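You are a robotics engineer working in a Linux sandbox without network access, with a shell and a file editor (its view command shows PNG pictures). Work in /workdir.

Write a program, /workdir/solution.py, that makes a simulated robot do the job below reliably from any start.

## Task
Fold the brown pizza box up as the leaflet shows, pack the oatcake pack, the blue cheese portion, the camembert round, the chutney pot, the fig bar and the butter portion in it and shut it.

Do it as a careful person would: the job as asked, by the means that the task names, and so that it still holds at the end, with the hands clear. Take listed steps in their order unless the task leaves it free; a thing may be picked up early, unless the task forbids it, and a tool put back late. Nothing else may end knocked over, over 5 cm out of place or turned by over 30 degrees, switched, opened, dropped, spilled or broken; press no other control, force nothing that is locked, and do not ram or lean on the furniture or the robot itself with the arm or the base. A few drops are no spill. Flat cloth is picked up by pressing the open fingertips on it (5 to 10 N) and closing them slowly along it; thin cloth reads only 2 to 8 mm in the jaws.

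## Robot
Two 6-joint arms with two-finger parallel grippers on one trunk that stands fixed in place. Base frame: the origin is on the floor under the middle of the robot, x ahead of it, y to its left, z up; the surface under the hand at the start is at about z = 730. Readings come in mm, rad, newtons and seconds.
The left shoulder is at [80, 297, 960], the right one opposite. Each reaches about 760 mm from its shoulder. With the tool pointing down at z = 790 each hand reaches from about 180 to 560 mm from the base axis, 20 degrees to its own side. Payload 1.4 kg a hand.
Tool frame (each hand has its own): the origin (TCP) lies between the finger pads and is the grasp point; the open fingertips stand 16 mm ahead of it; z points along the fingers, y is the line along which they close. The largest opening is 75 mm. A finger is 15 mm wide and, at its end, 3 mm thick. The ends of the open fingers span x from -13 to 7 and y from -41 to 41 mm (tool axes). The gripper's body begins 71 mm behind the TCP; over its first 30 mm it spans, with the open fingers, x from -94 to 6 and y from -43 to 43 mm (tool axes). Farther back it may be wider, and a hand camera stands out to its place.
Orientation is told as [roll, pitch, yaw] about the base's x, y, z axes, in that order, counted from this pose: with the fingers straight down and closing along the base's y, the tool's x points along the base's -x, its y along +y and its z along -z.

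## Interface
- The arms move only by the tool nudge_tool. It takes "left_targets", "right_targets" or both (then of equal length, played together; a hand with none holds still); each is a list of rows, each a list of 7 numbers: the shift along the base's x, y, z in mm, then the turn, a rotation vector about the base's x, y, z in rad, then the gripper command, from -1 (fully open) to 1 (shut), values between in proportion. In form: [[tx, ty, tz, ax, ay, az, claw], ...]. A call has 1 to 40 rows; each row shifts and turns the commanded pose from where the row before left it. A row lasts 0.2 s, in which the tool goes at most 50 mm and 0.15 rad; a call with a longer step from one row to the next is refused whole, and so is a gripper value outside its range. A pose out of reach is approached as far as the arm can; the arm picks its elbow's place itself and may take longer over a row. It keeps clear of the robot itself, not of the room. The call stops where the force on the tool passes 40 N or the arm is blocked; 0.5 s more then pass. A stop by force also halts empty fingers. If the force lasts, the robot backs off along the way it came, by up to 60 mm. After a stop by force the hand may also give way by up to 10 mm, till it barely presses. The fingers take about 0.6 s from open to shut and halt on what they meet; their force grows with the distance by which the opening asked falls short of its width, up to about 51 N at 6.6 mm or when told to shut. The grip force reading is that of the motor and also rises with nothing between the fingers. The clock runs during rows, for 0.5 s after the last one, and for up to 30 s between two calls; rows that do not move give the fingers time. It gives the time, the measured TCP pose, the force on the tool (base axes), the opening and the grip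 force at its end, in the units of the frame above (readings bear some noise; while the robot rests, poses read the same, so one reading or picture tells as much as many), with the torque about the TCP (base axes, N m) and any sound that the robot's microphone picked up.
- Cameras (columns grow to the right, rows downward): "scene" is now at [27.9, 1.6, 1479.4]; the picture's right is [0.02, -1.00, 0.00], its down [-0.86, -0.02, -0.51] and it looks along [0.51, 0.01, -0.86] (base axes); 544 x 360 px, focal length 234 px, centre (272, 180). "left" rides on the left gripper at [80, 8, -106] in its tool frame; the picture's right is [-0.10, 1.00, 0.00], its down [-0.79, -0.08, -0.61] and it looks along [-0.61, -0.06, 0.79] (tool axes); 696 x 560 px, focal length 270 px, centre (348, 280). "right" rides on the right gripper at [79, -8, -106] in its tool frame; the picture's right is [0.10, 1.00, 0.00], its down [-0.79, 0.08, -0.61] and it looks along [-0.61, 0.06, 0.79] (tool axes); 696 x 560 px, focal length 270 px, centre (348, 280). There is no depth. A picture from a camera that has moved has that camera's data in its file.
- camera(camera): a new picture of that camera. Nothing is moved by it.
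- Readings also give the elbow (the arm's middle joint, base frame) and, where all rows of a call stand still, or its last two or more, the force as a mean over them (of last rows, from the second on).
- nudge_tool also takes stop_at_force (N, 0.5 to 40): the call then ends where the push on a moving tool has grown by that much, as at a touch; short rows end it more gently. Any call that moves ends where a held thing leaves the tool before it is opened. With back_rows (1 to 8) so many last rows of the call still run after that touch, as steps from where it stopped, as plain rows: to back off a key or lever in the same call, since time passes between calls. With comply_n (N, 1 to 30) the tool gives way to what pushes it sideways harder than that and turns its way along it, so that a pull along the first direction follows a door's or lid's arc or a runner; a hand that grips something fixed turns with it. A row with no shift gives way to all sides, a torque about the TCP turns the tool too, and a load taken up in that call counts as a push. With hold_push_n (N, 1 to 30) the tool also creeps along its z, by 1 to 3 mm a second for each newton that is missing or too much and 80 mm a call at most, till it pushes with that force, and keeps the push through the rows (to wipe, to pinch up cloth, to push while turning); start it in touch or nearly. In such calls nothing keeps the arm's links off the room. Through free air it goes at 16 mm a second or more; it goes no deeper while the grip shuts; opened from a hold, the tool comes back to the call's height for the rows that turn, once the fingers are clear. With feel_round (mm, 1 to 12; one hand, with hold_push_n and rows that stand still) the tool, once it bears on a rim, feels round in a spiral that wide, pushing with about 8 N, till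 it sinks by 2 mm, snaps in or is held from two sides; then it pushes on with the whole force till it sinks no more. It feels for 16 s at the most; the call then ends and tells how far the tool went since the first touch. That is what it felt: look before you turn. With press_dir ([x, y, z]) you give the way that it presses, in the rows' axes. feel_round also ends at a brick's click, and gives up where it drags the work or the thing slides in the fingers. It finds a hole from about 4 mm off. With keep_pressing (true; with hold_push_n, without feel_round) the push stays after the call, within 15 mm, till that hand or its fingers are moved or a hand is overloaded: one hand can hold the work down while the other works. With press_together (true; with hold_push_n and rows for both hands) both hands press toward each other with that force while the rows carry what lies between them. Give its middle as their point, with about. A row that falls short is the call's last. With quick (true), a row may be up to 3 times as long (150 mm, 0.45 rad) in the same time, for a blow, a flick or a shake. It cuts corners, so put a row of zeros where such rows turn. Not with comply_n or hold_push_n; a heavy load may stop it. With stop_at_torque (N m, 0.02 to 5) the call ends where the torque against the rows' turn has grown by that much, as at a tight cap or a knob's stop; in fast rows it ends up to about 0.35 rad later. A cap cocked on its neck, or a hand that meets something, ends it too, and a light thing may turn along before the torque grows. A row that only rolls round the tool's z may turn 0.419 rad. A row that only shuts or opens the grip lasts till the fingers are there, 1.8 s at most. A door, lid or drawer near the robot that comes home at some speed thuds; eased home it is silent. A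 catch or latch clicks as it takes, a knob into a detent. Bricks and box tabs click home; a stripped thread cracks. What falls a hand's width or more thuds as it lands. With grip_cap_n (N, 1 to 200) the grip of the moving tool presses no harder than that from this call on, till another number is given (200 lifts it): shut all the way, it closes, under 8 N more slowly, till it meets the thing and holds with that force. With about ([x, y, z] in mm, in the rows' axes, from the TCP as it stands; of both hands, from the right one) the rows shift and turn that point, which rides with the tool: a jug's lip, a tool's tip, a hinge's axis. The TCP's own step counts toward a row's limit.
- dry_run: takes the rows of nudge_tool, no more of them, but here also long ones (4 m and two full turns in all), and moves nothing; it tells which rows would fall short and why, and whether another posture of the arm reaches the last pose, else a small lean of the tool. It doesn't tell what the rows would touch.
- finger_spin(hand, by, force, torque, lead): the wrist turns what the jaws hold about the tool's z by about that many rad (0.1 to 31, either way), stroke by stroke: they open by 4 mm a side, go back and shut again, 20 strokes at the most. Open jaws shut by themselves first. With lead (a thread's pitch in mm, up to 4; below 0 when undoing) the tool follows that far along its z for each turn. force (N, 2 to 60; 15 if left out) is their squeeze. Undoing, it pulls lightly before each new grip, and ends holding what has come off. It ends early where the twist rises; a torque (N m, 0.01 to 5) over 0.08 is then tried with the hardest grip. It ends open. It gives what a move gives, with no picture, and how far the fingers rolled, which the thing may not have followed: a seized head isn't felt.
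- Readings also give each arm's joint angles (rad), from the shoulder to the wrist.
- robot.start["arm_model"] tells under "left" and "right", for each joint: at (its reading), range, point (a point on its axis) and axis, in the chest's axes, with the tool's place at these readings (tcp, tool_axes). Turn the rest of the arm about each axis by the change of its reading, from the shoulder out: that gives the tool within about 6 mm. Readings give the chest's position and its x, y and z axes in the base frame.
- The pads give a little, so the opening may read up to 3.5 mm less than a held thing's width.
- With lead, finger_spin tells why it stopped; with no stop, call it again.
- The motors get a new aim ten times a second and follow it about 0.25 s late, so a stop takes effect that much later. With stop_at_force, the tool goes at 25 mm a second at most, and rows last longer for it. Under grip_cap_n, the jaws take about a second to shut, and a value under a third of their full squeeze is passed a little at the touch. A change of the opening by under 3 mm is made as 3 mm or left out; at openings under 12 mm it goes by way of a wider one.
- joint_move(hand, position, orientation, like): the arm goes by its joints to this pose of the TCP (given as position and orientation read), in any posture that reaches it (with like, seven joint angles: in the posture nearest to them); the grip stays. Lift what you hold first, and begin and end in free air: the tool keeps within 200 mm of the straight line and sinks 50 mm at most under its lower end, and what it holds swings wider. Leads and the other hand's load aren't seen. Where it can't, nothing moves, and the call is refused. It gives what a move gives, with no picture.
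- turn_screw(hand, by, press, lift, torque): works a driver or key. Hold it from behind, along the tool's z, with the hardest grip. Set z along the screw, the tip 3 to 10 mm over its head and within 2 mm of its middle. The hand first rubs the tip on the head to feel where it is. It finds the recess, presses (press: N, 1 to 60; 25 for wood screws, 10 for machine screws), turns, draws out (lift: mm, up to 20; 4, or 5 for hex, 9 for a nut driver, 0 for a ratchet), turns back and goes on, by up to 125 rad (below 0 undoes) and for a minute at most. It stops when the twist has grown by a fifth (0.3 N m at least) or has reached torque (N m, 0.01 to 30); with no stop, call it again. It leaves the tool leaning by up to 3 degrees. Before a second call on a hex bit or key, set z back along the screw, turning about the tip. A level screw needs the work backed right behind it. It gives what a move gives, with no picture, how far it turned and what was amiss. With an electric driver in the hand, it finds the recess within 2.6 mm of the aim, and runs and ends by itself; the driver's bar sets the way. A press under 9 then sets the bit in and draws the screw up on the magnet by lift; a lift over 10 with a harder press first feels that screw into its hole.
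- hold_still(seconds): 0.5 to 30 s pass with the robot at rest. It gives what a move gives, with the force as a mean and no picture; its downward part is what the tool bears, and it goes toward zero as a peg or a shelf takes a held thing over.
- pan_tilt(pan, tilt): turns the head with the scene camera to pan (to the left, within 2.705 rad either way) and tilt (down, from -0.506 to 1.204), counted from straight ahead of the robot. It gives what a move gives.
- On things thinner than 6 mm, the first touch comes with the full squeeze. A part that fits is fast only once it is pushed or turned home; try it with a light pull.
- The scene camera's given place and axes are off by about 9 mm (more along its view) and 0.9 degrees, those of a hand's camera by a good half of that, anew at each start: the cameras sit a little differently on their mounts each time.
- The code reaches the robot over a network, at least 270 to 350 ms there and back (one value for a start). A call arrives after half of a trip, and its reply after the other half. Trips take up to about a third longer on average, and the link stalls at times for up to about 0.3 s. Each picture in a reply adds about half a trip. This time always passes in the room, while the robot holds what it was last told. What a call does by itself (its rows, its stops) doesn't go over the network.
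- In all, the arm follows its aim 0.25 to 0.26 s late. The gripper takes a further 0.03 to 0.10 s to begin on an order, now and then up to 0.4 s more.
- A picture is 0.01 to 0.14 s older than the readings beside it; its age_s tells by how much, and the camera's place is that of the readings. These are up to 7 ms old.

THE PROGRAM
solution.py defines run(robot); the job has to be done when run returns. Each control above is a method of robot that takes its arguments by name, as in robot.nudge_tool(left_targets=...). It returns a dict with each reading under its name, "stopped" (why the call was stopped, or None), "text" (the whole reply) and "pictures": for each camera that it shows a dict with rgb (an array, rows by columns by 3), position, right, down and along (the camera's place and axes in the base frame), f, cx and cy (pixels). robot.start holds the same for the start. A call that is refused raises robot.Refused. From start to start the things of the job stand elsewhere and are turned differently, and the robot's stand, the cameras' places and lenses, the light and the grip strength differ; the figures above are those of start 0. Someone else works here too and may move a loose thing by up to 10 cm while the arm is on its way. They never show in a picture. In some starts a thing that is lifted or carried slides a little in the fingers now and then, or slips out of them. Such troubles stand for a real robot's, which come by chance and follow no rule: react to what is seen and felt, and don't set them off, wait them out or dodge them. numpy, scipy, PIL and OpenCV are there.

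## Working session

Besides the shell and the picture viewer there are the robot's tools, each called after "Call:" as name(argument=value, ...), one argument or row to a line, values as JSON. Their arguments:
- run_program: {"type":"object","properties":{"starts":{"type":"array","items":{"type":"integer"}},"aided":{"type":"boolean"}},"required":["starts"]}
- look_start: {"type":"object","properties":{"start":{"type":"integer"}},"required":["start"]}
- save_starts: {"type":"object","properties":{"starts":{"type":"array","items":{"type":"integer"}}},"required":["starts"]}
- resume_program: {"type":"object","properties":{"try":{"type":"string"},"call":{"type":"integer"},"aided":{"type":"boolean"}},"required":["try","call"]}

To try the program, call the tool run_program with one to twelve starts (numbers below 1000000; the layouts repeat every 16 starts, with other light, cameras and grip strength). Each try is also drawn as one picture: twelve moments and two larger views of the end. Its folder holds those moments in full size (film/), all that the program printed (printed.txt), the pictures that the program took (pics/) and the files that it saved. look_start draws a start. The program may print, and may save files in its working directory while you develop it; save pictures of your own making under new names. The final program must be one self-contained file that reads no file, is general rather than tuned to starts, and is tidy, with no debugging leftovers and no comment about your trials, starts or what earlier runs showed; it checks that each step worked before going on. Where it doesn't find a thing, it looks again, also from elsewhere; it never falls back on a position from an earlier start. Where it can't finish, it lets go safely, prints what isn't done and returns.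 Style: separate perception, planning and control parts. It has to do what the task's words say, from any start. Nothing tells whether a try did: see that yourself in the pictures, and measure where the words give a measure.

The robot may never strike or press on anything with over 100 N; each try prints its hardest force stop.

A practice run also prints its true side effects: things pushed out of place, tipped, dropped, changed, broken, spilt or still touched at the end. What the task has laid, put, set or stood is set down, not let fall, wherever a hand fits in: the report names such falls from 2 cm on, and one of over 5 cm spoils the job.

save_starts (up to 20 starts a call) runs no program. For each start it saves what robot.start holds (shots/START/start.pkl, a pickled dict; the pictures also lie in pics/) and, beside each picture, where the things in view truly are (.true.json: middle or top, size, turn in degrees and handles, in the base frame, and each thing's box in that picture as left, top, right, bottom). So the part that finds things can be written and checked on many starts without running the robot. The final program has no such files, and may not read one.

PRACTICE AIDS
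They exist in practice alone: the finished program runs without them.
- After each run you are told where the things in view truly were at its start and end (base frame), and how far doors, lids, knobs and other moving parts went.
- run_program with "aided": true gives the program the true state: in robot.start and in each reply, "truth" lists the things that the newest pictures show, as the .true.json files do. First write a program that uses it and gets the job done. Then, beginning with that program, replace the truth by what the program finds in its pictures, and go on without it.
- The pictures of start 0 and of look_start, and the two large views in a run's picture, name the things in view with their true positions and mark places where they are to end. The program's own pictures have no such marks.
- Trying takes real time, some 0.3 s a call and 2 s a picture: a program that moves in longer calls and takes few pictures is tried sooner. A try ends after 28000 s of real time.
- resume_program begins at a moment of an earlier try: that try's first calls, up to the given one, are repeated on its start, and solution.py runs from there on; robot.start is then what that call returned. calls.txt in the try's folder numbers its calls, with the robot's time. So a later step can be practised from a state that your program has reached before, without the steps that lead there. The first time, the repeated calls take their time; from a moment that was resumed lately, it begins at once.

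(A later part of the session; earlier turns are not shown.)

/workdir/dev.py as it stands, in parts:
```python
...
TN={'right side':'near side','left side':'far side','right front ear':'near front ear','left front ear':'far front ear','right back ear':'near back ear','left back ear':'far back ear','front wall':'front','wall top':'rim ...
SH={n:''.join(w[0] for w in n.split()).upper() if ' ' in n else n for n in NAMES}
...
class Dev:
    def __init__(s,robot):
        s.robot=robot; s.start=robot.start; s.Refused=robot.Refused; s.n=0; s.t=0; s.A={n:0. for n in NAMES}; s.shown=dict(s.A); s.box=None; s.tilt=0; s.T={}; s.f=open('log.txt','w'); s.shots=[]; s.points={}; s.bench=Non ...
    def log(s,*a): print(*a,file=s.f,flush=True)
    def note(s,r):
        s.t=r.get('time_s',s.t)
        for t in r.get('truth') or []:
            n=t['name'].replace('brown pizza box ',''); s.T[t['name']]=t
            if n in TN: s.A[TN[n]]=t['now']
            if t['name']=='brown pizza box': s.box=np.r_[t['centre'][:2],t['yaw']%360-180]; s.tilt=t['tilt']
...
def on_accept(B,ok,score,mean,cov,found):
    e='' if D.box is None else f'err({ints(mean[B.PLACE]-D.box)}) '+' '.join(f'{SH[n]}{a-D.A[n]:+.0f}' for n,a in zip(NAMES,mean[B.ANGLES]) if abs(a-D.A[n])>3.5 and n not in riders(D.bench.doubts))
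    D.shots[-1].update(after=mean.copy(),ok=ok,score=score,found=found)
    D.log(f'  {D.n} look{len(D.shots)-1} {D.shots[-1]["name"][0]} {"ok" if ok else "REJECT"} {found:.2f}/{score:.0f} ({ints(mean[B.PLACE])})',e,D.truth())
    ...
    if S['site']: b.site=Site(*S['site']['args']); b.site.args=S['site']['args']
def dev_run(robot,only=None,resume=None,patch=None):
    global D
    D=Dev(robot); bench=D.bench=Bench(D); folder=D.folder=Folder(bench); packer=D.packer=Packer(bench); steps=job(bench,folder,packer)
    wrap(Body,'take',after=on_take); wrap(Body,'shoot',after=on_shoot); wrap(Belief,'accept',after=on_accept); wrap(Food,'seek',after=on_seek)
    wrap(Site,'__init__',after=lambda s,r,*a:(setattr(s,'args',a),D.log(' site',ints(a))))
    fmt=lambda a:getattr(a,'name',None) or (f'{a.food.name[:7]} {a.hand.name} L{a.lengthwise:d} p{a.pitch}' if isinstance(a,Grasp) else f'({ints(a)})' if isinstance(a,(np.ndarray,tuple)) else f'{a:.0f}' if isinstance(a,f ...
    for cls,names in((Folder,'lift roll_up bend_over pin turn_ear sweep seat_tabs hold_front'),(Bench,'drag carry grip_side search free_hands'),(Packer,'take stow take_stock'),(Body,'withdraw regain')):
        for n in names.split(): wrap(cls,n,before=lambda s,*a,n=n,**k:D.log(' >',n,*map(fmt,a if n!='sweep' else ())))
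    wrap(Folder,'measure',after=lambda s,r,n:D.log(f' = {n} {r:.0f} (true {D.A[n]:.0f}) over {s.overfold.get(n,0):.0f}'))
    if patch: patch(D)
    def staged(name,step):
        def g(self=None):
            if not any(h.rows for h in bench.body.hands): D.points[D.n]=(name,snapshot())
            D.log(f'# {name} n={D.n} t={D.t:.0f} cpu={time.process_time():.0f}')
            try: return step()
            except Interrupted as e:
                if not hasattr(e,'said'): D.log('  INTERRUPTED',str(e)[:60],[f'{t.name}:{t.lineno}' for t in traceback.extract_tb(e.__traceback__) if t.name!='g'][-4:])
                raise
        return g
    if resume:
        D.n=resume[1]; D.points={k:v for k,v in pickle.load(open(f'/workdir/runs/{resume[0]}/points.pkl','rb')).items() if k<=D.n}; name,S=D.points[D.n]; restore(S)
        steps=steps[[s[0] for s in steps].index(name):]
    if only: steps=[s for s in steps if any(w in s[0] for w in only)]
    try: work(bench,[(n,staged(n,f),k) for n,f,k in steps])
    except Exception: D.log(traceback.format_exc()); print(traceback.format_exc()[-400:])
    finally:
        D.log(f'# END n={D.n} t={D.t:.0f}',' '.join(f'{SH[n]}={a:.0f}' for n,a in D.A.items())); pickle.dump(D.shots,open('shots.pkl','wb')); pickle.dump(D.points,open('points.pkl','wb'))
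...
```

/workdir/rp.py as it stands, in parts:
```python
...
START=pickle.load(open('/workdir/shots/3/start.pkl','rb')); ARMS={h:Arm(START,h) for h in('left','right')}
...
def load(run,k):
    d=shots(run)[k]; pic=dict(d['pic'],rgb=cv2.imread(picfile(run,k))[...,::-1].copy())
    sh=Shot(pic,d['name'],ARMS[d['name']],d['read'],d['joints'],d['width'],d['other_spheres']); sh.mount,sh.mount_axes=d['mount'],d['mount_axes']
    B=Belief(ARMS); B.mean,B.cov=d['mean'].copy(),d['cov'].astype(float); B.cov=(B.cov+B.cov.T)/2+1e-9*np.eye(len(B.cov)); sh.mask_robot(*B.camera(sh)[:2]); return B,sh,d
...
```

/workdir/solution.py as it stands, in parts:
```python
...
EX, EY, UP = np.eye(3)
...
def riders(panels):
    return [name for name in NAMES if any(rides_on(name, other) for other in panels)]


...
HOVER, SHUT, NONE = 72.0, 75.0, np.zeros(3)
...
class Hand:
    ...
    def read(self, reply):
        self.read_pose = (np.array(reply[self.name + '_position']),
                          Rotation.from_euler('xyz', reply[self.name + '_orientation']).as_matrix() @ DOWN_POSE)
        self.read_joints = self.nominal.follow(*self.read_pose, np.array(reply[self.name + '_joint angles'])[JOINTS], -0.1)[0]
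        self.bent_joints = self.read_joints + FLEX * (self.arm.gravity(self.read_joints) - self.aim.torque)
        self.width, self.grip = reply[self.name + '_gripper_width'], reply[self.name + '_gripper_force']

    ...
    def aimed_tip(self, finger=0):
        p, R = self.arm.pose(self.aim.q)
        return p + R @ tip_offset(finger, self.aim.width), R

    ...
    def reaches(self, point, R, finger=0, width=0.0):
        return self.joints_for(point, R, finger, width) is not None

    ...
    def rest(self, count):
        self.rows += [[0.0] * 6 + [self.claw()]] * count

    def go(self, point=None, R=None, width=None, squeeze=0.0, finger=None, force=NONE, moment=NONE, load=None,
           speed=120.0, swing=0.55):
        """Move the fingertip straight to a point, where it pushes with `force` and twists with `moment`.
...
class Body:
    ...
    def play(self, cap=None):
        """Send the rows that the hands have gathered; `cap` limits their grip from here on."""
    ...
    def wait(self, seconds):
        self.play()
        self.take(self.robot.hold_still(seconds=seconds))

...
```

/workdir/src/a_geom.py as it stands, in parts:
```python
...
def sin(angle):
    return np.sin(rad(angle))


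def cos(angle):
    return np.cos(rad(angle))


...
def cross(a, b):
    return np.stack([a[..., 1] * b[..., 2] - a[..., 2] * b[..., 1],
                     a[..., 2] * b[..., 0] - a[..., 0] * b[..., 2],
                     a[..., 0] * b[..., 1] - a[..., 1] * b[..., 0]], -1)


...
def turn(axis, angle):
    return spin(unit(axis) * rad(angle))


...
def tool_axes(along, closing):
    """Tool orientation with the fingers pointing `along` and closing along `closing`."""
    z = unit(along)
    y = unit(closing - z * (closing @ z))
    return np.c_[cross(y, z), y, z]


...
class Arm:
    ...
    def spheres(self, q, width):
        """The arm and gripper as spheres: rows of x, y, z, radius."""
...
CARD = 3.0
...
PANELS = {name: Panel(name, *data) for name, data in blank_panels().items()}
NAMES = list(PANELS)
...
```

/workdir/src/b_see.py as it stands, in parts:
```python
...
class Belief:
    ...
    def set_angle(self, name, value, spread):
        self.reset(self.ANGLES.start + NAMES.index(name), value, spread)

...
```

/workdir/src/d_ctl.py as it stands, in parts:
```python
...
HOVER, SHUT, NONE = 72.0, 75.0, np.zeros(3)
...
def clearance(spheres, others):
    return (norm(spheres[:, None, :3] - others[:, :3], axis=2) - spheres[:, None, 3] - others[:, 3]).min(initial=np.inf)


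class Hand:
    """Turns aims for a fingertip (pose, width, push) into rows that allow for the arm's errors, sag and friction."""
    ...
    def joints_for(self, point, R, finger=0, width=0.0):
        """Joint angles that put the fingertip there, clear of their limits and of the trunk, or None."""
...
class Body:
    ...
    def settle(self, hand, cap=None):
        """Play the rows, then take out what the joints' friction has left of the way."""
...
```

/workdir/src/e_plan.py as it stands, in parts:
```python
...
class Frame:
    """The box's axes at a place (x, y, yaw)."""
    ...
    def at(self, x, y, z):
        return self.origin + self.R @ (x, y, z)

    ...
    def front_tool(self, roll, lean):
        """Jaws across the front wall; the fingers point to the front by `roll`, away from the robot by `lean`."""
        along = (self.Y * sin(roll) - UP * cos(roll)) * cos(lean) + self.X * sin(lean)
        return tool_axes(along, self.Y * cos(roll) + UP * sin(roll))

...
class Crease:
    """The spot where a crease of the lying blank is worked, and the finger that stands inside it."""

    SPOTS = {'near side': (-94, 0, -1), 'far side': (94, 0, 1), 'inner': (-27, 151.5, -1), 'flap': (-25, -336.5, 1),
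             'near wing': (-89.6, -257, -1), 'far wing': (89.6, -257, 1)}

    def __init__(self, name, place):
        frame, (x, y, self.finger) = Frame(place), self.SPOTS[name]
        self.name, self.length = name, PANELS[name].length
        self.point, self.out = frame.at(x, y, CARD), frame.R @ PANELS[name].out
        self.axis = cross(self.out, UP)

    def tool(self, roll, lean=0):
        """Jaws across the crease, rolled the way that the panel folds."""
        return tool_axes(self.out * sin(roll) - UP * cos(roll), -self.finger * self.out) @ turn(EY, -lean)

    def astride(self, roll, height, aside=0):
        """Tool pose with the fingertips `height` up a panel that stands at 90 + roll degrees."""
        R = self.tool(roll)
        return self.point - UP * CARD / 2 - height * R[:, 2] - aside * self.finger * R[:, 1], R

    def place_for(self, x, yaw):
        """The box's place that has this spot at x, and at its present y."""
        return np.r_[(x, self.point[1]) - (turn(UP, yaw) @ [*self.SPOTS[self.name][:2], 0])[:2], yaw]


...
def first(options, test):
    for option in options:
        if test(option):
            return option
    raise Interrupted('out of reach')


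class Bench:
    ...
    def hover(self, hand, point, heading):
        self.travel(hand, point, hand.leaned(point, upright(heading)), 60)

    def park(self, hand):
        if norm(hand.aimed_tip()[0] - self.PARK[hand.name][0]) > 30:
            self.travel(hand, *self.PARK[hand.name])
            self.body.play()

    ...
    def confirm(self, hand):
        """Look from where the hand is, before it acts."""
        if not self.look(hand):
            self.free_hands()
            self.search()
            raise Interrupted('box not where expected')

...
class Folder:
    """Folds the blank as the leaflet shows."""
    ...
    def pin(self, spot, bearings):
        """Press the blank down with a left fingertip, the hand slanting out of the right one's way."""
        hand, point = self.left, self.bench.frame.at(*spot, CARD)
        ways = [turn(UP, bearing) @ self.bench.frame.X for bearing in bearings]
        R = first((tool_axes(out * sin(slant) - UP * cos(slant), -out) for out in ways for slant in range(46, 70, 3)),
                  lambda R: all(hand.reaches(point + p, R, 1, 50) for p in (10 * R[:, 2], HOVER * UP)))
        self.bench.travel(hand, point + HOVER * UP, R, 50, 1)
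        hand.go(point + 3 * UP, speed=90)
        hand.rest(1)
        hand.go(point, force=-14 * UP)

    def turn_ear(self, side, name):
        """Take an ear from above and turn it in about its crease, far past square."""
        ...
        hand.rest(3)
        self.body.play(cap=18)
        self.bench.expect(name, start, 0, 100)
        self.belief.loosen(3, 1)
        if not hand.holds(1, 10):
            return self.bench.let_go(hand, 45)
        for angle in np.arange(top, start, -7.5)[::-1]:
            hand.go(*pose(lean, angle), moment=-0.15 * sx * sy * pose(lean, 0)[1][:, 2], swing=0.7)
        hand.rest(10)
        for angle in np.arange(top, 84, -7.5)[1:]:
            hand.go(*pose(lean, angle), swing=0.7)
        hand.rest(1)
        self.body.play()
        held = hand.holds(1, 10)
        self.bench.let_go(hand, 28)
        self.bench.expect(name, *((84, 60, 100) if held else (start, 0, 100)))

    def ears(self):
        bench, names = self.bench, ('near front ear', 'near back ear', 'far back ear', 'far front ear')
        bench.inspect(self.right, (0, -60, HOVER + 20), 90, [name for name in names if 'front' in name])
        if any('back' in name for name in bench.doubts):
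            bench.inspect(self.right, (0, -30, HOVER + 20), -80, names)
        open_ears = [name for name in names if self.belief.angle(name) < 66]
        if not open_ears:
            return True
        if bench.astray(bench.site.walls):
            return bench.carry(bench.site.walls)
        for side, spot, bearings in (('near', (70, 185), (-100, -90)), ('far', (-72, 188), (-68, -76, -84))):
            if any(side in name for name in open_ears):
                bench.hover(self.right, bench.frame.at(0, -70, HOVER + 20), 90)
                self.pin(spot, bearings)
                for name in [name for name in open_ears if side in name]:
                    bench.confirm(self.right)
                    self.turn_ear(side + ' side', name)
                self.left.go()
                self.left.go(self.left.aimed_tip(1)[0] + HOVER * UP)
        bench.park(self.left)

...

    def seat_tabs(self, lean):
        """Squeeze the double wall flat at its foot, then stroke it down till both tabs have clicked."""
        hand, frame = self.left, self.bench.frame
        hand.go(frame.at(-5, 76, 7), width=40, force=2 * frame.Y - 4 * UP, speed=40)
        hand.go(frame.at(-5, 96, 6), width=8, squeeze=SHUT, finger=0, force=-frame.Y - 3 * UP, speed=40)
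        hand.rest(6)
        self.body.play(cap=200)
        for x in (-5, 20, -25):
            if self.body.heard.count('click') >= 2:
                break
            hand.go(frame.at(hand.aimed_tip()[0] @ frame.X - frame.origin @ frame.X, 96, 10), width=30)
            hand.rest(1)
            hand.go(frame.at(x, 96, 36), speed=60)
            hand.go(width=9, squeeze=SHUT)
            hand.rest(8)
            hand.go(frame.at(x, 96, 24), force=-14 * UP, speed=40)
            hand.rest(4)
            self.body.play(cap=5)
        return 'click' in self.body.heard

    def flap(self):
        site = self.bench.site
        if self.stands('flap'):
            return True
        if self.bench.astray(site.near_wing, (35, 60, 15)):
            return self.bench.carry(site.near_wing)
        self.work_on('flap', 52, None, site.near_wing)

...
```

```bash
cd /workdir; cat > t9.py <<'E'
from rp import *
import sys
def refit(run,k,names=('near side','far side','near front ear','far front ear','front')):
    B,sh,d=load(run,k)
    B.mean=d['after'].copy()
    for n in NAMES[1:]:
        B.set_angle(n,d['A'][n],7 if n in names else 0.5)
    s,m,c,f=B.settle(sh,B.mean,1.0,400)
    sd=np.sqrt(np.diag(c))[B.ANGLES]
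    print(run,k,d['n'],sh.name[0],f'{f:.2f}',' '.join(f"{n}={m[B.ANGLES][NAMES.index(n)]:.0f}±{sd[NAMES.index(n)]:.1f}({d['A'][n]:.0f})" for n in names))
for k in range(12): refit('054_start11',k)
E
python3 t9.py; for s in 3 6 1 12 11 15; do echo == $s; grep -n -A14 -m1 "# roll the front wall" runs/052_start$s/log.txt | grep -o "FFE[=+-][0-9]*" | tr '\n' ' '; awk '/# roll the front wall/{exit} {print}' runs/052_start$s/log.txt | grep -o "FFE=[0-9]*\|FS=[0-9]*" | tail -8 | tr '\n' ' '; echo; done
```

```text
054_start11 0 112 r 0.82 near side=77±0.8(78) far side=83±0.6(86) near front ear=81±1.8(81) far front ear=65±7.0(65) front=4±1.2(-1)
054_start11 1 116 r 0.85 near side=77±0.7(78) far side=85±0.6(88) near front ear=80±1.8(81) far front ear=65±7.0(65) front=5±1.2(-0)
054_start11 2 119 r 0.84 near side=90±0.7(90) far side=89±1.4(88) near front ear=81±7.0(81) far front ear=65±4.7(65) front=1±0.7(0)
054_start11 3 120 l 0.84 near side=88±0.5(90) far side=87±1.1(88) near front ear=77±1.8(81) far front ear=64±0.9(65) front=-1±0.6(0)
054_start11 4 128 r 0.85 near side=88±0.7(90) far side=80±1.3(88) near front ear=87±7.0(87) far front ear=74±4.0(78) front=57±2.4(48)
054_start11 5 147 r 0.86 near side=82±0.7(82) far side=85±0.6(88) near front ear=82±1.8(81) far front ear=86±6.6(85) front=51±1.0(51)
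054_start11 6 151 r 0.83 near side=82±0.7(82) far side=85±0.6(88) near front ear=80±1.8(81) far front ear=86±7.0(86) front=51±1.1(51)
054_start11 7 154 r 0.93 near side=90±0.6(90) far side=88±1.1(88) near front ear=87±7.0(87) far front ear=84±2.4(86) front=47±1.4(50)
054_start11 8 155 l 0.76 near side=92±0.5(90) far side=86±1.4(88) near front ear=87±7.0(87) far front ear=86±7.0(86) front=49±0.5(50)
054_start11 9 163 r 0.87 near side=90±0.7(90) far side=88±1.1(88) near front ear=87±7.0(87) far front ear=83±2.6(86) front=55±1.5(50)
054_start11 10 181 r 0.82 near side=82±0.7(82) far side=83±0.6(86) near front ear=81±1.9(81) far front ear=84±7.0(84) front=50±6.4(51)
054_start11 11 185 r 0.83 near side=82±0.7(82) far side=79±0.6(82) near front ear=81±2.0(81) far front ear=81±7.0(81) front=52±6.6(51)
== 3
FFE+9 FFE+8 FFE+8 FS=87 FFE= FS=84 FFE=0 FFE=92 FFE=79 FFE=73 FFE=68 
== 6
FFE= FS=85 FFE= FFE=92 FFE=81 FS=90 FFE=89 FFE=81 
== 1
FFE= FS=88 FFE= FFE= FS=83 FS=87 FS=87 FFE= 
== 12
FS=85 FFE= FFE=92 FFE=81 FS=90 FFE=91 FS=88 FFE=81 
== 11
FFE+19 FFE+19 FFE+19 FFE=75 FS=87 FFE= FS=85 FFE= FFE=92 FFE=81 FFE=73 FFE=65 
== 15
FFE+12 FFE+12 FFE+12 FS=88 FFE= FS=84 FFE= FFE=92 FFE=81 FFE=73 FFE=71 
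```

```bash
cd /workdir
cat src/f_pack.py; cat mk.sh fk.sh lg.sh sm.sh
```

```text
def finger_outline(width):
    """Points on the outside of the fingers, the gripper's body and its camera, in the tool frame."""
    zs = np.linspace(-65, 16, 12)
    lows, thicks = (np.interp(zs, [-65, -45, -15, 0, 16], v) for v in ([-94, -55, -30, -18, -6], [30, 20, 8, 5, 3]))
    points = [(x, s * (width / 2 + y), z) for z, low, thick in zip(zs, lows, thicks) for x, y in ((low, 2), (7, thick)) for s in (-1, 1)]
    return np.array(points + [(x, y, z) for x, z in ((-94, -71), (10, -71), (106, -104)) for y in (-50, 0, 50)])


class Grasp:
    """A way to take a food: the hand, whether the jaws span its length, and how far the fingers slant."""

    def __init__(self, food, hand, lengthwise, pitch):
        self.food, self.hand, self.lengthwise, self.pitch = food, hand, lengthwise, pitch
        self.span = food.length if lengthwise else food.width

    def poses(self, place, floor):
        """Fingertip poses that hold the food at a place, each with its cost."""
        hand, centre = self.hand, np.r_[place[:2], floor + self.food.height / 2]
        bearing = hand.bearing(centre)
        headings = bearing + np.array([0, -30, 30, -60, 60]) if self.food.round else place[2] + 90 * self.lengthwise + np.array([0, 180])
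        for heading in headings:
            for lean in (0, 5, 10, 15):
                R = turn(turn(UP, bearing) @ EY, -lean) @ turn(UP, heading) @ turn(EY, -self.pitch) @ DOWN_POSE
                low = 1 + 7 * abs(R[2, 0]) + self.span / 2 * abs(R[2, 1])
                tip = centre + 3 * R[:, 0] + R[:, 2] * (floor + low - centre[2] - 3 * R[2, 0]) / R[2, 2]
                if hand.reaches(tip, R) and hand.reaches(np.r_[tip[:2], TABLE + HOVER], R):
                    yield lean ** 2 / 20 + abs((heading - bearing + 180) % 360 - 180) / 90, tip, R
                    break

    def pick(self):
        return min(self.poses(self.food.place, self.food.floor), key=lambda p: p[0], default=(np.inf,))

    def put(self, frame, slot):
        options = []
        for cost, tip, R in self.poses(np.r_[frame.at(*slot, 0)[:2], frame.place[2] + 90], TABLE + CARD):
            x, y, z = frame.local(tip + (finger_outline(self.span + 9) - tip_offset(0, 0)) @ R.T).T
            inside = np.minimum(92.5 - abs(x), np.minimum(89 - y, y + 94))
            room = min(inside[(z < 54) & (inside > -25)].min(), ((z + 1.4 * (y + 99)) / 1.7)[y < -99].min(initial=99))
            options.append((cost + max(5 - room, 0) ** 2 / 12, tip, R))
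        return min(options, key=lambda p: p[0], default=(np.inf,))


class Packer:
    """Moves the foods from the tray into the box."""

    SLOTS = [(51, -39), (0, -39), (51, 33), (-51, -39), (0, 33), (-51, 33)]

    def __init__(self, bench):
        self.bench, self.body = bench, bench.body
        self.packed = []

    def grasps(self, food):
        for hand in self.body.hands:
            for lengthwise in (True,) if food.round else (True, False):
                for pitch in (5, 15, 25, 33, 41, 50):
                    grasp = Grasp(food, hand, lengthwise, pitch)
                    cost = grasp.pick()[0] + abs(pitch - 15) / 15 + (not lengthwise) + 2 * (hand is self.bench.right)
                    if cost < np.inf:
                        yield cost, grasp

    def plan(self, loose):
        """Share the free slots out among the loose foods; gives (grasp, slot) pairs, the farthest slot first."""
        frame = self.bench.frame
        taken = np.array([frame.local(np.r_[food.place[:2], TABLE])[:2] for food in self.packed] + [(999, 999)])
        free = sorted(self.SLOTS, key=lambda slot: -norm((taken - slot) / (51, 72), axis=1).min())[:len(loose)]
        table = []
        for food in loose:
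            grasps = sorted(self.grasps(food), key=lambda g: g[0])
            table.append([])
            for slot in free:
                best = (1e3, None)
                for cost, grasp in grasps:
                    if cost < best[0]:
                        best = min(best, (cost + grasp.put(frame, slot)[0], grasp), key=lambda g: g[0])
                table[-1].append(best)
        pairs = zip(*linear_sum_assignment([[cost for cost, _ in row] for row in table]))
        return sorted([(table[i][k][1], free[k]) for i, k in pairs if table[i][k][1]], key=lambda p: self.SLOTS.index(p[1]))

    def sight(self, hand, food, reach):
        """Measure a food's place anew from where the hand is."""
        return not self.bench.seek_foods(self.bench.food_shot(hand), [food], spots_around(food.place, reach, 4), 0.44)

    def take(self, grasp):
        bench, hand, food = self.bench, grasp.hand, grasp.food
        bench.park(self.body.other(hand))
        for _ in range(3):
            before, pose = food.place.copy(), grasp.pick()[1:]
            if not pose:
                raise Interrupted('out of reach')
            bench.travel(hand, np.r_[pose[0][:2], TABLE + HOVER], pose[1], 75)
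            if not self.sight(hand, food, 16):
                food.place = None
                raise Interrupted('food not where expected')
            if norm(food.place[:2] - before[:2]) < 12:
                break
        pose = grasp.pick()[1:]
        if not pose:
            raise Interrupted('out of reach')
        tip, R = pose
        hand.go(tip + 28 * UP, R, min(grasp.span + 19, 75), speed=90)
        hand.rest(1)
        self.body.settle(hand, cap=200)
        hand.go(tip, speed=40)
        hand.go(force=-1.5 * UP)
        hand.rest(1)
        hand.go(width=grasp.span, squeeze=SHUT)
        hand.rest(9)
        self.body.play(cap=5)
        if not hand.holds(grasp.span - 6, grasp.span + 6):
            raise Interrupted('missed the food')
        hand.aim.width = hand.width

    def stow(self, grasp, slot):
        bench, hand, food = self.bench, grasp.hand, grasp.food
        for last in (False, False, True):
            try:
                _, tip, R = grasp.put(bench.frame, slot)
                bench.travel(hand, np.r_[tip[:2], TABLE + HOVER], R)
                bench.look(hand)
                tip, R = grasp.put(bench.frame, slot)[1:] or (tip, R)
                hand.go(tip + 30 * UP, R, speed=70)
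                hand.rest(1)
                self.body.settle(hand)
                hand.go(tip, speed=35)
                hand.go(force=-2 * UP)
                hand.rest(2)
                self.body.play()
                break
            except Interrupted:
                hand.cancel()
                if last or not hand.holds(grasp.span - 6, grasp.span + 6):
                    raise
        bench.let_go(hand, hand.width + 10)
        food.place, food.floor = np.r_[bench.frame.at(*slot, 0)[:2], bench.frame.place[2] + 90], TABLE + CARD
        self.packed.append(food)

    def take_stock(self):
        """See from above which foods lie in the box."""
        bench, missing = self.bench, self.bench.foods
        bench.park(bench.right)
        for spot, heading in (((-20, 30, 130), -45), ((10, 60, 110), -90), ((-20, 0, 110), -10)):
            if missing is bench.foods or any(food in self.packed for food in missing):
                shot = bench.inspect(bench.left, spot, heading)
                spots = [bench.frame.at(*spot, 0)[:2] for spot in spots_around((0, 0), 76, 4)]
                for food in missing:
                    food.floor = TABLE + CARD
                missing = bench.seek_foods(shot, missing, np.array(spots), 0.48)
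        self.packed = [food for food in bench.foods if food not in missing]
        return missing

    def pack(self):
        loose = self.take_stock()
        if not loose:
            return True
        lost = self.bench.scout(loose)
        for grasp, slot in self.plan([food for food in loose if food not in lost]):
            self.take(grasp)
            self.stow(grasp, slot)


def job(bench, folder, packer):
    """The steps in their order: what each one does, its method, and how often it may be tried."""
    return [('find the things', bench.survey, 3), ('fold the near side up', folder.near_side, 16),
            ('fold the far side up', folder.far_side, 14), ('turn the ears in', folder.ears, 6),
            ('lift the front strip', folder.front_edge, 8), ('roll the front wall', folder.front_wall, 4),
            ('fold the flap', folder.flap, 12), ('fold the near wing', folder.near_wing, 14),
            ('fold the far wing', folder.far_wing, 14), ('raise the back wall', folder.back_wall, 5),
            ('pack the foods', packer.pack, 10), ('shut the lid', folder.shut, 3)]


def work(bench, steps):
    for index, (_, step, tries) in enumerate(steps):
        if not bench.persist(step, tries):
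            print('Not done:', '; '.join(name for name, *_ in steps[index:]))
            break
    else:
        print('The box is folded, packed and shut.')
    bench.persist(bench.stand_clear, 3)


def run(robot):
    bench = Bench(robot)
    work(bench, job(bench, Folder(bench), Packer(bench)))
#!/bin/bash
# mk.sh 'args of dev_run' [extra files]  |  mk.sh final
cd /workdir
if [ "$1" == final ]; then cat src/*.py > solution.py; else (cat src/*.py dev.py $2; printf "def run(robot): dev_run(robot,$1)\n") > solution.py; fi
#!/bin/bash
cd /workdir; echo "$@" | tr ' ' '\n' | xargs -P2 -I{} sh -c 'OMP_NUM_THREADS=1 python3 fake2.py {} >/tmp/fk{}.out 2>&1'
for i in "$@"; do echo "== $i $(tail -c 200 /tmp/fk$i.out | tr '\n' ' ') $(tail -1 /tmp/fake/start$i/log.txt | cut -c1-24)"; awk '/^#/{s=$0} /^ >/{o=$0} /!!|INTERR/{k=s o $1 $2; sub(/ n=.*cpu=[0-9]*/,"",k); if(!(k in seen)){seen[k]=1; t=s; sub(/ n=.*/,"",t); print t,o,$0}}' /tmp/fake/start$i/log.txt | cut -c1-190 | head -${N:-8}; done
#!/bin/bash
# lg.sh RUN_startK 'step words' [max lines] : log of a step
awk -v w="$2" '/^#/{on=index($0,w)>0} on&&!/taken/' /workdir/runs/$1/log.txt | sed 's/ r([-0-9 ]*)//g; s/-0\b/0/g; s/  */ /g' | cut -c1-${W:-150} | head -${3:-40}
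#!/bin/bash
# sm.sh RUN_startK : condensed story
awk '/^#/{s=$0; sub(/ n=.*/,"",s); if(s!=p){printf "\n%s @%s:",s,$(NF-2); p=s}} /^ =/{printf " =%s/%s",$(NF-4),$(NF-2)} /^ >/{if($2!~/free_hands|regain|withdraw|sweep/)printf " %s",$2} /STOP/{printf " [STOP%s %s]",$2,substr($0,index($0,"):")+3,22)} /REJECT/{printf " [REJ%s %s]",$1,$5} /INTERRUPTED/&&!/stopped/{printf " [INT %s]",substr($0,15,70)} /EXTRA/&&!/taken/{printf " [%s]",substr($0,9,60)} /Error/{print}' /workdir/runs/$1/log.txt | sed 's/)//g' | cut -c1-${W:-600}
```

```bash
cd /workdir; python3 - <<'E'
import re
p='src/e_plan.py'; s=open(p).read()
s=s.replace("""        hand.rest(10)
        for angle in np.arange(top, 84, -7.5)[1:]:""","""        self.body.wait(12 if sy > 0 else 2)
        for angle in np.arange(top, 84, -7.5)[1:]:""")
s=s.replace("'inner': (-27, 151.5, -1)","'inner': (-22, 151.5, -1)")
open(p,'w').write(s)
p='src/f_pack.py'; s=open(p).read()
s=s.replace("""('turn the ears in', folder.ears, 6),
            ('lift the front strip', folder.front_edge, 8), ""","""('lift the front strip', folder.front_edge, 8),
            ('turn the ears in', folder.ears, 6), """)
open(p,'w').write(s)
p='dev.py'; s=open(p).read()
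s=s.replace("""        for t in r.get('truth') or []:
""","""        if r.get('truth'): s.live={TN.get(t['name'].replace('brown pizza box ','')) for t in r['truth']}
        for t in r.get('truth') or []:
""")
s=s.replace("s.box=None; s.tilt=0;","s.box=None; s.live=set(); s.tilt=0;")
s=s.replace("and n not in riders(D.bench.doubts))","and n in D.live and n not in riders(D.bench.doubts))")
s=s.replace("    if only: steps","    if once: steps=[(n,f,1 if any(w in n for w in once) else k) for n,f,k in steps]\n    if only: steps").replace("only=None,resume","only=None,once=None,resume")
open(p,'w').write(s)
E
cat > x1.py <<'E'
def ang(names=('front','rim','inner','near side','far side','near front ear','far front ear')): D.log('     ',' '.join(f'{SH[n]}={D.A[n]:.1f}' for n in names if n in D.live))
def fine(D):
    def sweep(self,lean,*marks):
        hand,frame=self.left,self.bench.frame
        lean=first(range(lean,50,2),lambda a:all(hand.reaches(frame.at(-5,y,z),frame.front_tool(roll,a-2),-1,45) for y,z,roll,*_ in marks))
        for m in marks:
            m=np.array(list(m)+[0]*(6-len(m)),float); n=2 if m[0]<100 else 1
            for s in np.arange(1,n+1)/n:
                y,z,roll,width,along,up=m if n==1 else self.last+(m-self.last)*s
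                hand.go(frame.at(-5,y,z),frame.front_tool(roll,lean),width,finger=-1,force=along*frame.Y+up*UP,speed=60); hand.rest(1); self.body.play(); ang()
            self.last=m
        return lean
    Folder.sweep=sweep
def redo(D):
    fine(D); self=D.folder; bench=D.bench
    self.belief.set_angle('far front ear',65,3); self.belief.set_angle('near side',78,3)
    for side, spot, bearings in (('near', (70, 185), (-100, -90)), ('far', (-72, 188), (-68, -76, -84))):
        bench.hover(self.right, bench.frame.at(0, -70, HOVER + 20), 90)
        self.pin(spot, bearings); bench.confirm(self.right); self.turn_ear(side + ' side', side+' front ear'); ang()
        self.left.go(); self.left.go(self.left.aimed_tip(1)[0] + HOVER * UP)
    bench.park(self.left)
def dev_run2(robot):
    def patch(D):
        f=Folder.front_wall; state=[]
        def g(self):
            if not state: state.append(1); redo(D)
            return f(self)
        D.g=g
    import types
    global job
    j=job
    def job(bench,folder,packer):
        return [(n,(lambda:D.g(folder)) if 'roll' in n else f,k) for n,f,k in j(bench,folder,packer)]
    dev_run(robot,resume=('052_start11',110),patch=patch,once=['roll'])
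E
./mk.sh "" x1.py; echo "def run(robot): dev_run2(robot)" >> solution.py; python3 -c "import ast;ast.parse(open('solution.py').read())"
```

```text
(no output)
```

Call:
resume_program(
  try="052_start11",
  call=110,
  aided=true,
)

```text
start 11: the program ran to its end; ended at 492 s after 52 calls; force stops 1, the hardest at 40 N; side effects: none; picture: runs/055_start11/film.png
truly, at the start (base frame, mm): brown pizza box middle [405.0, -173.0, 731.0], turned 145.0 degrees; oatcake pack middle [357.0, 205.0, 743.0], turned -93.0 degrees; brown pizza box inside top [404.0, -175.0, 733.0], turned 145.0 degrees; blue cheese portion middle [353.0, 129.0, 742.0], turned -93.0 degrees; camembert round middle [442.0, 201.0, 743.0], turned -93.0 degrees; chutney pot middle [438.0, 125.0, 743.0], turned -93.0 degrees; fig bar middle [527.0, 196.0, 742.0], turned -93.0 degrees; butter portion middle [523.0, 120.0, 742.0], turned -93.0 degrees; brown pizza box right side middle [308.0, -106.0, 731.0], turned to 0.0 degrees (shut 90.0, open 0.0); brown pizza box right front ear middle [379.0, -3.0, 731.0], turned to 0.0 degrees (shut 90.0, open 0.0); steel tray middle [440.0, 163.0, 736.0], turned -93.0 degrees; brown pizza box front wall middle [476.0, -72.0, 731.0], turned to -0.0 degrees (shut 90.0, open 0.0); brown pizza box right back ear middle [238.0, -207.0, 731.0], turned to 0.0 degrees (shut 90.0, open 0.0); brown pizza box wall top middle [492.0, -49.0, 731.0], turned to -0.0 degrees (shut 90.0, open 0.0); brown pizza box inner wall middle [507.0, -26.0, 731.0], turned to -0.0 degrees (shut 90.0, open 0.0); brown pizza box back wall middle [335.0, -275.0, 731.0], turned to -0.0 degrees (shut 90.0, open 0.0)
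truly, at the end (base frame, mm): brown pizza box middle [405.0, -135.0, 731.0], turned 178.0 degrees; oatcake pack middle [357.0, 205.0, 743.0], turned -93.0 degrees; brown pizza box inside top [405.0, -137.0, 733.0], turned 178.0 degrees; blue cheese portion middle [353.0, 129.0, 742.0], turned -93.0 degrees; camembert round middle [442.0, 201.0, 743.0], turned -93.0 degrees; chutney pot middle [438.0, 125.0, 743.0], turned -93.0 degrees; fig bar middle [527.0, 196.0, 742.0], turned -93.0 degrees; butter portion middle [523.0, 120.0, 742.0], turned -93.0 degrees; brown pizza box lid flap middle [392.0, -491.0, 732.0], turned to 0.0 degrees (shut 90.0, open 0.0); brown pizza box right lid wing middle [287.0, -376.0, 732.0], turned to 0.5 degrees (shut 90.0, open 0.0); brown pizza box lid middle [396.0, -377.0, 731.0], turned to 0.0 degrees (shut 90.0, open 0.0); steel tray middle [440.0, 163.0, 736.0], turned -93.0 degrees; brown pizza box left lid wing middle [505.0, -384.0, 732.0], turned to 0.1 degrees (shut 90.0, open 0.0); brown pizza box right back ear middle [332.0, -232.0, 759.0], turned to 80.6 degrees (shut 90.0, open 0.0); brown pizza box back wall middle [401.0, -259.0, 731.0], turned to -0.0 degrees (shut 90.0, open 0.0); red napkin middle [665.0, 298.0, 747.0], its own corners [[644.0, 402.0, 731.0], [571.0, 286.0, 735.0], [656.0, 154.0, 756.0], [767.0, 354.0, 731.0]], 35% lying open
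truly, parts that move: brown pizza box right side turns from 90 (shut) to 0 (open) degrees: 0 at the start, 0 to 90.4 on the way, 83.5 at the end; brown pizza box right front ear turns from 90 (shut) to 0 (open) degrees: 0 at the start, 0 to 150.9 on the way, 89.5 at the end; brown pizza box front wall turns from 90 (shut) to 0 (open) degrees: -0 at the start, -4.2 to 90.5 on the way, 51.6 at the end; brown pizza box right back ear turns from 90 (shut) to 0 (open) degrees: 0 at the start, 0 to 80.8 on the way, 80.6 at the end; brown pizza box wall top turns from 90 (shut) to 0 (open) degrees: -0 at the start, -0.6 to 97.2 on the way, 53.6 at the end; brown pizza box inner wall turns from 90 (shut) to 0 (open) degrees: -0 at the start, -0 to 110.9 on the way, 60.3 at the end; brown pizza box back wall turns from 90 (shut) to 0 (open) degrees: -0 at the start, -0 to 0.2 on the way, -0 at the end; brown pizza box left front ear turns from 90 (shut) to 0 (open) degrees: 64.6 at the start, 64.6 to 148.6 on the way, 88.2 at the end
Not done: roll the front wall; fold the flap; fold the near wing; fold the far wing; raise the back wall; pack the foods; shut the lid
```

```bash
cd /workdir; ./lg.sh 055_start11 "roll" 120 | sed -n '14,120p'
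```

```text
 119 look1 r ok 0.82/76 (409 -242 0) err(-7 0 0) rim+5 inner+13 | [416 -242 0 t1]
 > turn_ear far side far front ear
 120 377s R(55 114 20) e(-1 1 -3) f(0 0 0) w2 g21 | [416 -242 0 t1]
 121 380s R(72 57 23) e(-1 -2 -1) f(0 0 0) w2 g21 | front=-1 FFE=148 [416 -241 0 t3]
 122 393s R(74 58 22) e(1 -1 -1) f(0 1 -1) w2 g21 | [418 -241 1 t3]
 123 396s R(53 94 22) e(1 -1 -1) f(0 0 0) w2 g20 | front=-4 FFE=90 [418 -241 1]
 124 398s R(54 95 72) e(2 -1 -4) f(0 0 3) w28 g0 | [418 -241 1]
 front=-4.2 rim=0.9 inner=2.9 NS=77.8 FS=86.1 NFE=89.7 FFE=88.3
 125 404s L(-110 608 199) e(-5 -4 -1) f(0 1 2) w50 g0 | front=-1 rim=4 inner=10 [418 -242 1]
 126 408s R(-30 -20 80) e(0 0 -2) f(0 0 1) w60 g0 | [418 -242 1]
 127 look2 r ok 0.73/57 (413 -243 1) err(-5 -1 0) | [418 -242 1]
 > grip_side far side -10 6
 128 412s R(93 -10 27) e(-1 0 4) f(1 0 -2) w3 g51 | FS=92 [417 -243 1]
 129 415s R(96 -10 73) e(2 0 -3) f(-1 0 3) w30 g0 | FS=88 [417 -243 1]
 130 417s R(-31 -19 79) e(-1 1 -3) f(0 0 1) w60 g0 | [417 -243 1]
 131 look3 r ok 0.73/58 (412 -242 1) err(-5 1 0) | [417 -243 1]
 > grip_side near side -45 0 22
 132 422s R(-95 -45 22) e(-1 0 -1) f(0 0 0) w2 g51 | NS=90 [418 -243 1]
 133 425s L(-9 219 70) e(-4 -6 -2) f(0 3 3) w0 g39 R(-94 -46 22) e(0 -1 -1) f(-1 0 -15) w2 g51 | [406 -164 1]
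 134 look4 r ok 0.71/31 (400 -164 1) err(-6 0 0) inner+5 | [406 -164 1]
 135 look5 l ok 0.78/68 (401 -165 0) err(-5 -1 -1) | [406 -164 1]
 136 428s L(-8 214 37) e(-3 -3 -3) f(0 1 0) w0 g39 | [406 -164 1]
 front=0.0 rim=4.2 inner=9.8 NS=89.8 NFE=89.7
 137 430s L(-12 209 2) e(-7 -2 -4) f(1 1 0) w0 g38 | [406 -164 1]
 front=0.0 rim=4.2 inner=9.8 NS=89.9 NFE=89.7
 138 432s L(-6 197 2) e(-1 10 -4) f(1 -6 -5) w0 g38 | [406 -164 0]
 front=0.0 rim=3.7 inner=9.9 NS=89.8 NFE=89.7
 139 434s L(-6 172 46) e(-1 -2 -4) f(0 -3 0) w0 g38 | front=12 rim=19 inner=34 [406 -164 0]
 front=12.4 rim=18.7 inner=34.2 NS=89.9 NFE=89.7 FFE=88.2
 140 436s L(-7 139 74) e(-2 0 -6) f(0 -2 -1) w0 g38 | front=44 [406 -164 0]
 front=44.3 rim=18.7 inner=32.7 NS=89.9 NFE=89.7 FFE=88.2
 141 437s R(-95 -44 23) e(0 0 -1) f(0 0 3) w2 g51 | inner=32 [406 -165 0]
 142 440s L(-5 140 74) e(0 1 -6) f(-1 -1 1) w0 g38 R(-96 -49 23) e(-1 -4 -1) f(-1 1 -18) w2 g51 | rim=14 inner=26 [404 -135 -2]
 143 look6 r ok 0.91/35 (399 -136 -2) err(-5 -1 0) | [404 -135 -2]
 144 442s L(-8 100 84) e(-3 -3 -2) f(0 -1 -3) w0 g38 | front=78 [404 -135 -2]
 front=78.4 rim=14.3 inner=25.5 NS=90.4 NFE=89.7 FFE=88.6
 145 444s L(-6 83 83) e(-1 -7 2) f(0 0 -3) w28 g0 | front=90 [404 -135 -2]
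 front=90.0 rim=14.5 inner=26.3 NS=90.4 NFE=89.9 FFE=89.6
 146 445s L(-7 73 77) e(-2 -4 1) f(0 -1 -6) w56 g1 | rim=20 inner=36 [404 -135 -2]
 front=90.5 rim=20.2 inner=35.7 NS=90.4 NFE=90.1 FFE=90.2
 147 447s L(-7 66 66) e(-2 -5 -1) f(0 0 -6) w56 g1 | rim=34 inner=43 [404 -135 -2]
 front=90.5 rim=33.5 inner=43.1 NS=90.4 NFE=90.1 FFE=90.2
 148 448s L(-7 63 51) e(-2 -1 -7) f(0 1 -5) w56 g0 | rim=60 [404 -135 -2]
 front=90.5 rim=60.0 inner=43.0 NS=90.4 NFE=90.1 FFE=90.2
 149 449s L(-8 64 41) e(-3 -1 -7) f(0 1 -6) w56 g0 | rim=76 [404 -135 -2]
 front=90.5 rim=76.2 inner=42.9 NS=90.4 NFE=90.1 FFE=90.0
 150 450s L(-8 68 29) e(-3 1 -8) f(0 1 -6) w54 g1 | rim=96 [404 -135 -2]
 front=88.8 rim=96.5 inner=41.7 NS=90.4 NFE=90.1 FFE=89.5
 151 452s L(-7 72 28) e(-2 0 -3) f(0 2 -6) w44 g0 | [404 -135 -2]
 front=88.2 rim=96.7 inner=44.2 NS=90.4 NFE=89.5 FFE=89.6
 152 453s L(-7 76 27) e(-2 -2 1) f(1 3 -6) w34 g2 | inner=50 [404 -135 -2]
 front=88.4 rim=97.2 inner=49.5 NS=90.4 NFE=89.5 FFE=89.5
 > seat_tabs 6
 153 457s L(-9 94 13) e(-4 -2 7) f(1 -2 -5) w8 g51 | rim=69 inner=111 [404 -135 -2]
 154 464s L(-6 94 14) e(-1 -2 -10) f(0 1 -13) w14 g7 | inner=103 [404 -135 -2]
 155 471s L(9 93 19) e(-11 -3 -5) f(1 1 -16) w14 g8 | rim=72 inner=101 [405 -136 -3]
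 STOP 156 stopped in row 2 (left hand): the force on the tool passed its limit at 40 N (the readings are from after the stop); the commanded
 156 472s L(10 94 9) e(35 -2 -15) f(-1 -6 -39) w24 g0 | [405 -136 -3]
 INTERRUPTED seat_tabs stopped in row 2 (left hand): the force on the tool passed i ['seat_tabs:1537', 'play:893']
 > free_hands
 > withdraw left
 157 476s L(3 96 70) e(-4 1 -7) f(0 0 5) w75 g0 | front=52 rim=54 inner=61 [405 -134 -2]
 > regain left
 158 478s | [405 -134 -2]
 > withdraw right
 159 482s R(-96 -58 76) e(-1 -3 -1) f(0 0 3) w75 g0 | NS=84 [405 -135 -2]
 > regain right
 160 483s | [405 -135 -2]
 161 487s L(-114 504 201) e(-2 1 1) f(0 0 2) w75 g0 | [405 -135 -2]
 162 492s R(-122 -426 201) e(-4 1 1) f(0 0 1) w75 g0 | [405 -135 -2]
```

```bash
cd /workdir; python3 - <<'E'
import re
p='src/e_plan.py'; s=open(p).read()
a=s.index("    def seat_tabs"); b=s.index("    def flap(self)")
s=s[:a]+'''    def seat_tabs(self, lean):
        """Squeeze the double wall flat at its foot, then ease the grip and stroke it down till both tabs have clicked."""
        hand, frame = self.left, self.bench.frame
        for caps in ((11, 7), (13, 9, 5), (8, 4)):
            hand.go(frame.at(-5, 76, 9), width=40, finger=-1, force=2 * frame.Y - 2 * UP, speed=40)
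            hand.go(frame.at(-5, 96, 11), width=8, squeeze=SHUT, finger=0, force=-frame.Y - UP, speed=40)
            hand.rest(6)
            self.body.play(cap=200)
            for cap in caps:
                hand.rest(2)
                hand.go(frame.at(-5, 96, 6), force=-frame.Y - 16 * UP, speed=40)
                hand.rest(4)
                self.body.play(cap=cap)
                if self.body.heard.count('click') >= 2:
                    return True
            hand.go(force=-2 * UP)
        return 'click' in self.body.heard

'''+s[b:]
s=s.replace("(('near', (70, 185), (-100, -90)), ('far', (-72, 188), (-68, -76, -84)))","(('near', (48, 138), (-100, -90)), ('far', (-72, 138), (-68, -76, -84)))")
open(p,'w').write(s)
E
./mk.sh ""; ./fk.sh 3 6 11 12; python3 - <<'E'
import pickle
print({k:v[0] for k,v in pickle.load(open('/workdir/runs/055_start11/points.pkl','rb')).items() if k>100})
E
```

```text
== 3 The box is folded, packed and shut.  # END n=297 t=811 base=0
# turn the ears in  > turn_ear near side near front ear   !! ARMGAP 79 8
# turn the ears in  > turn_ear far side far front ear   !! ARMGAP 99 2
== 6 The box is folded, packed and shut.  # END n=303 t=831 base=0
# turn the ears in  > turn_ear near side near front ear   !! ARMGAP 83 8
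# turn the ears in  > turn_ear far side far front ear   !! ARMGAP 103 2
== 11 The box is folded, packed and shut.  # END n=297 t=809 base=0
# turn the ears in  > turn_ear near side near front ear   !! ARMGAP 79 8
# turn the ears in  > turn_ear far side far front ear   !! ARMGAP 99 2
== 12 The box is folded, packed and shut.  # END n=297 t=812 base=0
# turn the ears in  > turn_ear near side near front ear   !! ARMGAP 82 8
# turn the ears in  > turn_ear far side far front ear   !! ARMGAP 102 2
{108: 'lift the front strip', 110: 'roll the front wall'}
```

```bash
cd /workdir; cat > t9.py <<'E'
from rp import *
L,Rr=Hand('left',START),Hand('right',START)
def earspheres(frame,sx,sy):
    def pose(lean, angle, rise=0):
        axis = UP * cos(lean) + sx * frame.X * sin(lean)
        ear = turn(axis, sx * sy * angle) @ (sy * frame.Y)
        return frame.at(94 * sx, 95.5 * sy, CARD / 2) + 22 * axis + 42 * ear + rise * UP, tool_axes(-axis, cross(sx * ear, axis))
    out=[]
    for a,r in [(0,50),(0,0),(20,0),(40,0),(60,0),(80,0),(110,0),(140,0),(85,50)]:
        q=Rr.joints_for(*pose(4 if sx<0 else 0,a,r))
        if q is not None: out.append(Rr.arm.spheres(q,45 if a==0 else 10))
    return np.concatenate(out)
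for place in ((405,-235,0),(310,-235,0),(405,-300,0)):
  frame=Frame(place)
  for sx,xs in ((-1,(30,48,60,70)),(1,(-60,-72,-85))):
    S=earspheres(frame,sx,1); res=[]
    for x in xs:
      for y in (138,145):
        for b in range(-130,-40,8):
          for slant in (46,52,58):
           for fin in (1,):
            out=turn(UP,b)@frame.X; R=tool_axes(out*sin(slant)-UP*cos(slant),-out); p=frame.at(x,y,CARD)
            q=L.joints_for(p,R,1,50)
            if q is None or not all(L.reaches(p+d,R,1,50) for d in (10*R[:,2],HOVER*UP)): continue
            res.append((round(clearance(L.arm.spheres(q,50),S)),x,y,b,slant))
    print(place,sx,sorted(res)[::-1][:9])
E
python3 t9.py
```

```text
(405, -235, 0) -1 [(42, 60, 145, -106, 58), (36, 60, 138, -106, 58), (36, 48, 145, -106, 58), (32, 70, 145, -98, 58), (31, 48, 138, -106, 58), (26, 70, 138, -98, 58), (26, 60, 145, -98, 58), (23, 48, 145, -106, 52), (23, 30, 145, -106, 58)]
(405, -235, 0) 1 [(47, -85, 145, -42, 58), (43, -85, 138, -42, 58), (41, -72, 145, -42, 58), (41, -85, 145, -50, 58), (38, -85, 145, -42, 52), (38, -85, 138, -50, 58), (37, -60, 145, -42, 58), (37, -72, 138, -42, 58), (36, -72, 145, -50, 58)]
(310, -235, 0) -1 [(75, 70, 145, -122, 58), (70, 70, 138, -122, 58), (69, 60, 145, -122, 58), (64, 60, 138, -122, 58), (62, 70, 145, -122, 52), (62, 48, 145, -122, 58), (62, 48, 145, -130, 58), (61, 70, 145, -114, 58), (57, 70, 138, -122, 52)]
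(310, -235, 0) 1 [(-31, -72, 145, -130, 58), (-31, -85, 138, -122, 52), (-32, -60, 145, -130, 58), (-32, -72, 138, -130, 58), (-33, -72, 138, -130, 46), (-33, -85, 145, -130, 52), (-34, -72, 145, -106, 58), (-34, -72, 138, -114, 46), (-34, -85, 138, -130, 58)]
(405, -300, 0) -1 [(26, 60, 145, -98, 58), (23, 30, 145, -106, 58), (21, 60, 138, -98, 58), (21, 48, 145, -98, 58), (21, 30, 138, -106, 58), (16, 70, 145, -90, 58), (15, 48, 138, -98, 58), (14, 30, 145, -98, 58), (11, 70, 138, -90, 58)]
(405, -300, 0) 1 [(47, -85, 145, -42, 58), (43, -85, 138, -42, 58), (41, -72, 145, -42, 58), (41, -85, 145, -50, 58), (38, -85, 145, -42, 52), (38, -85, 138, -50, 58), (37, -60, 145, -42, 58), (37, -72, 138, -42, 58), (36, -72, 145, -50, 58)]
```

```bash
cd /workdir; python3 - <<'E'
p='src/e_plan.py'; s=open(p).read()
s=s.replace("(('near', (48, 138), (-100, -90)), ('far', (-72, 138), (-68, -76, -84)))","(('near', (56, 142), (-106, -98, -90)), ('far', (-78, 142), (-50, -60, -70, -80)))")
s=s.replace("for slant in range(46, 70, 3))","for slant in range(52, 70, 3))")
open(p,'w').write(s)
E
./mk.sh ""; ./fk.sh 3 6 9 10;  ./mk.sh "" x1.py; echo "def run(robot): dev_run2(robot)" >> solution.py; sed -i "s/(('near', (70, 185), (-100, -90)), ('far', (-72, 188), (-68, -76, -84)))/(('near', (56, 142), (-106, -98, -90)), ('far', (-78, 142), (-50, -60, -70, -80)))/" solution.py x1.py
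```

```text
== 3 The box is folded, packed and shut.  # END n=297 t=812 base=0
# turn the ears in  > turn_ear far side far front ear   !! PLATE 103 left 11
== 6 The box is folded, packed and shut.  # END n=303 t=832 base=0
== 9 The box is folded, packed and shut.  # END n=304 t=842 base=0
# turn the ears in  > turn_ear near side near front ear   !! ARMGAP 83 9
== 10 Not done: fold the near wing; fold the far wing; raise the back wall; pack the foods; shut the lid  # END n=164 t=481 base=0
# turn the ears in  > pin (-78 142) (-50 -60 -70 -80)   !! PLATE 93 left 9
# turn the ears in  > turn_ear far side far front ear   !! PLATE 106 left 11
# fold the near wing  > bend_over flap 28 52  (412 -200 0)   INTERRUPTED measure out of reach ['measure:1263', 'inspect:1115', 'hover:1082', 'leaned:775']
# fold the near wing  > withdraw right   INTERRUPTED measure out of reach ['measure:1263', 'inspect:1115', 'hover:1082', 'leaned:775']
# fold the near wing  > free_hands   INTERRUPTED measure out of reach ['measure:1263', 'inspect:1115', 'hover:1082', 'leaned:775']
```

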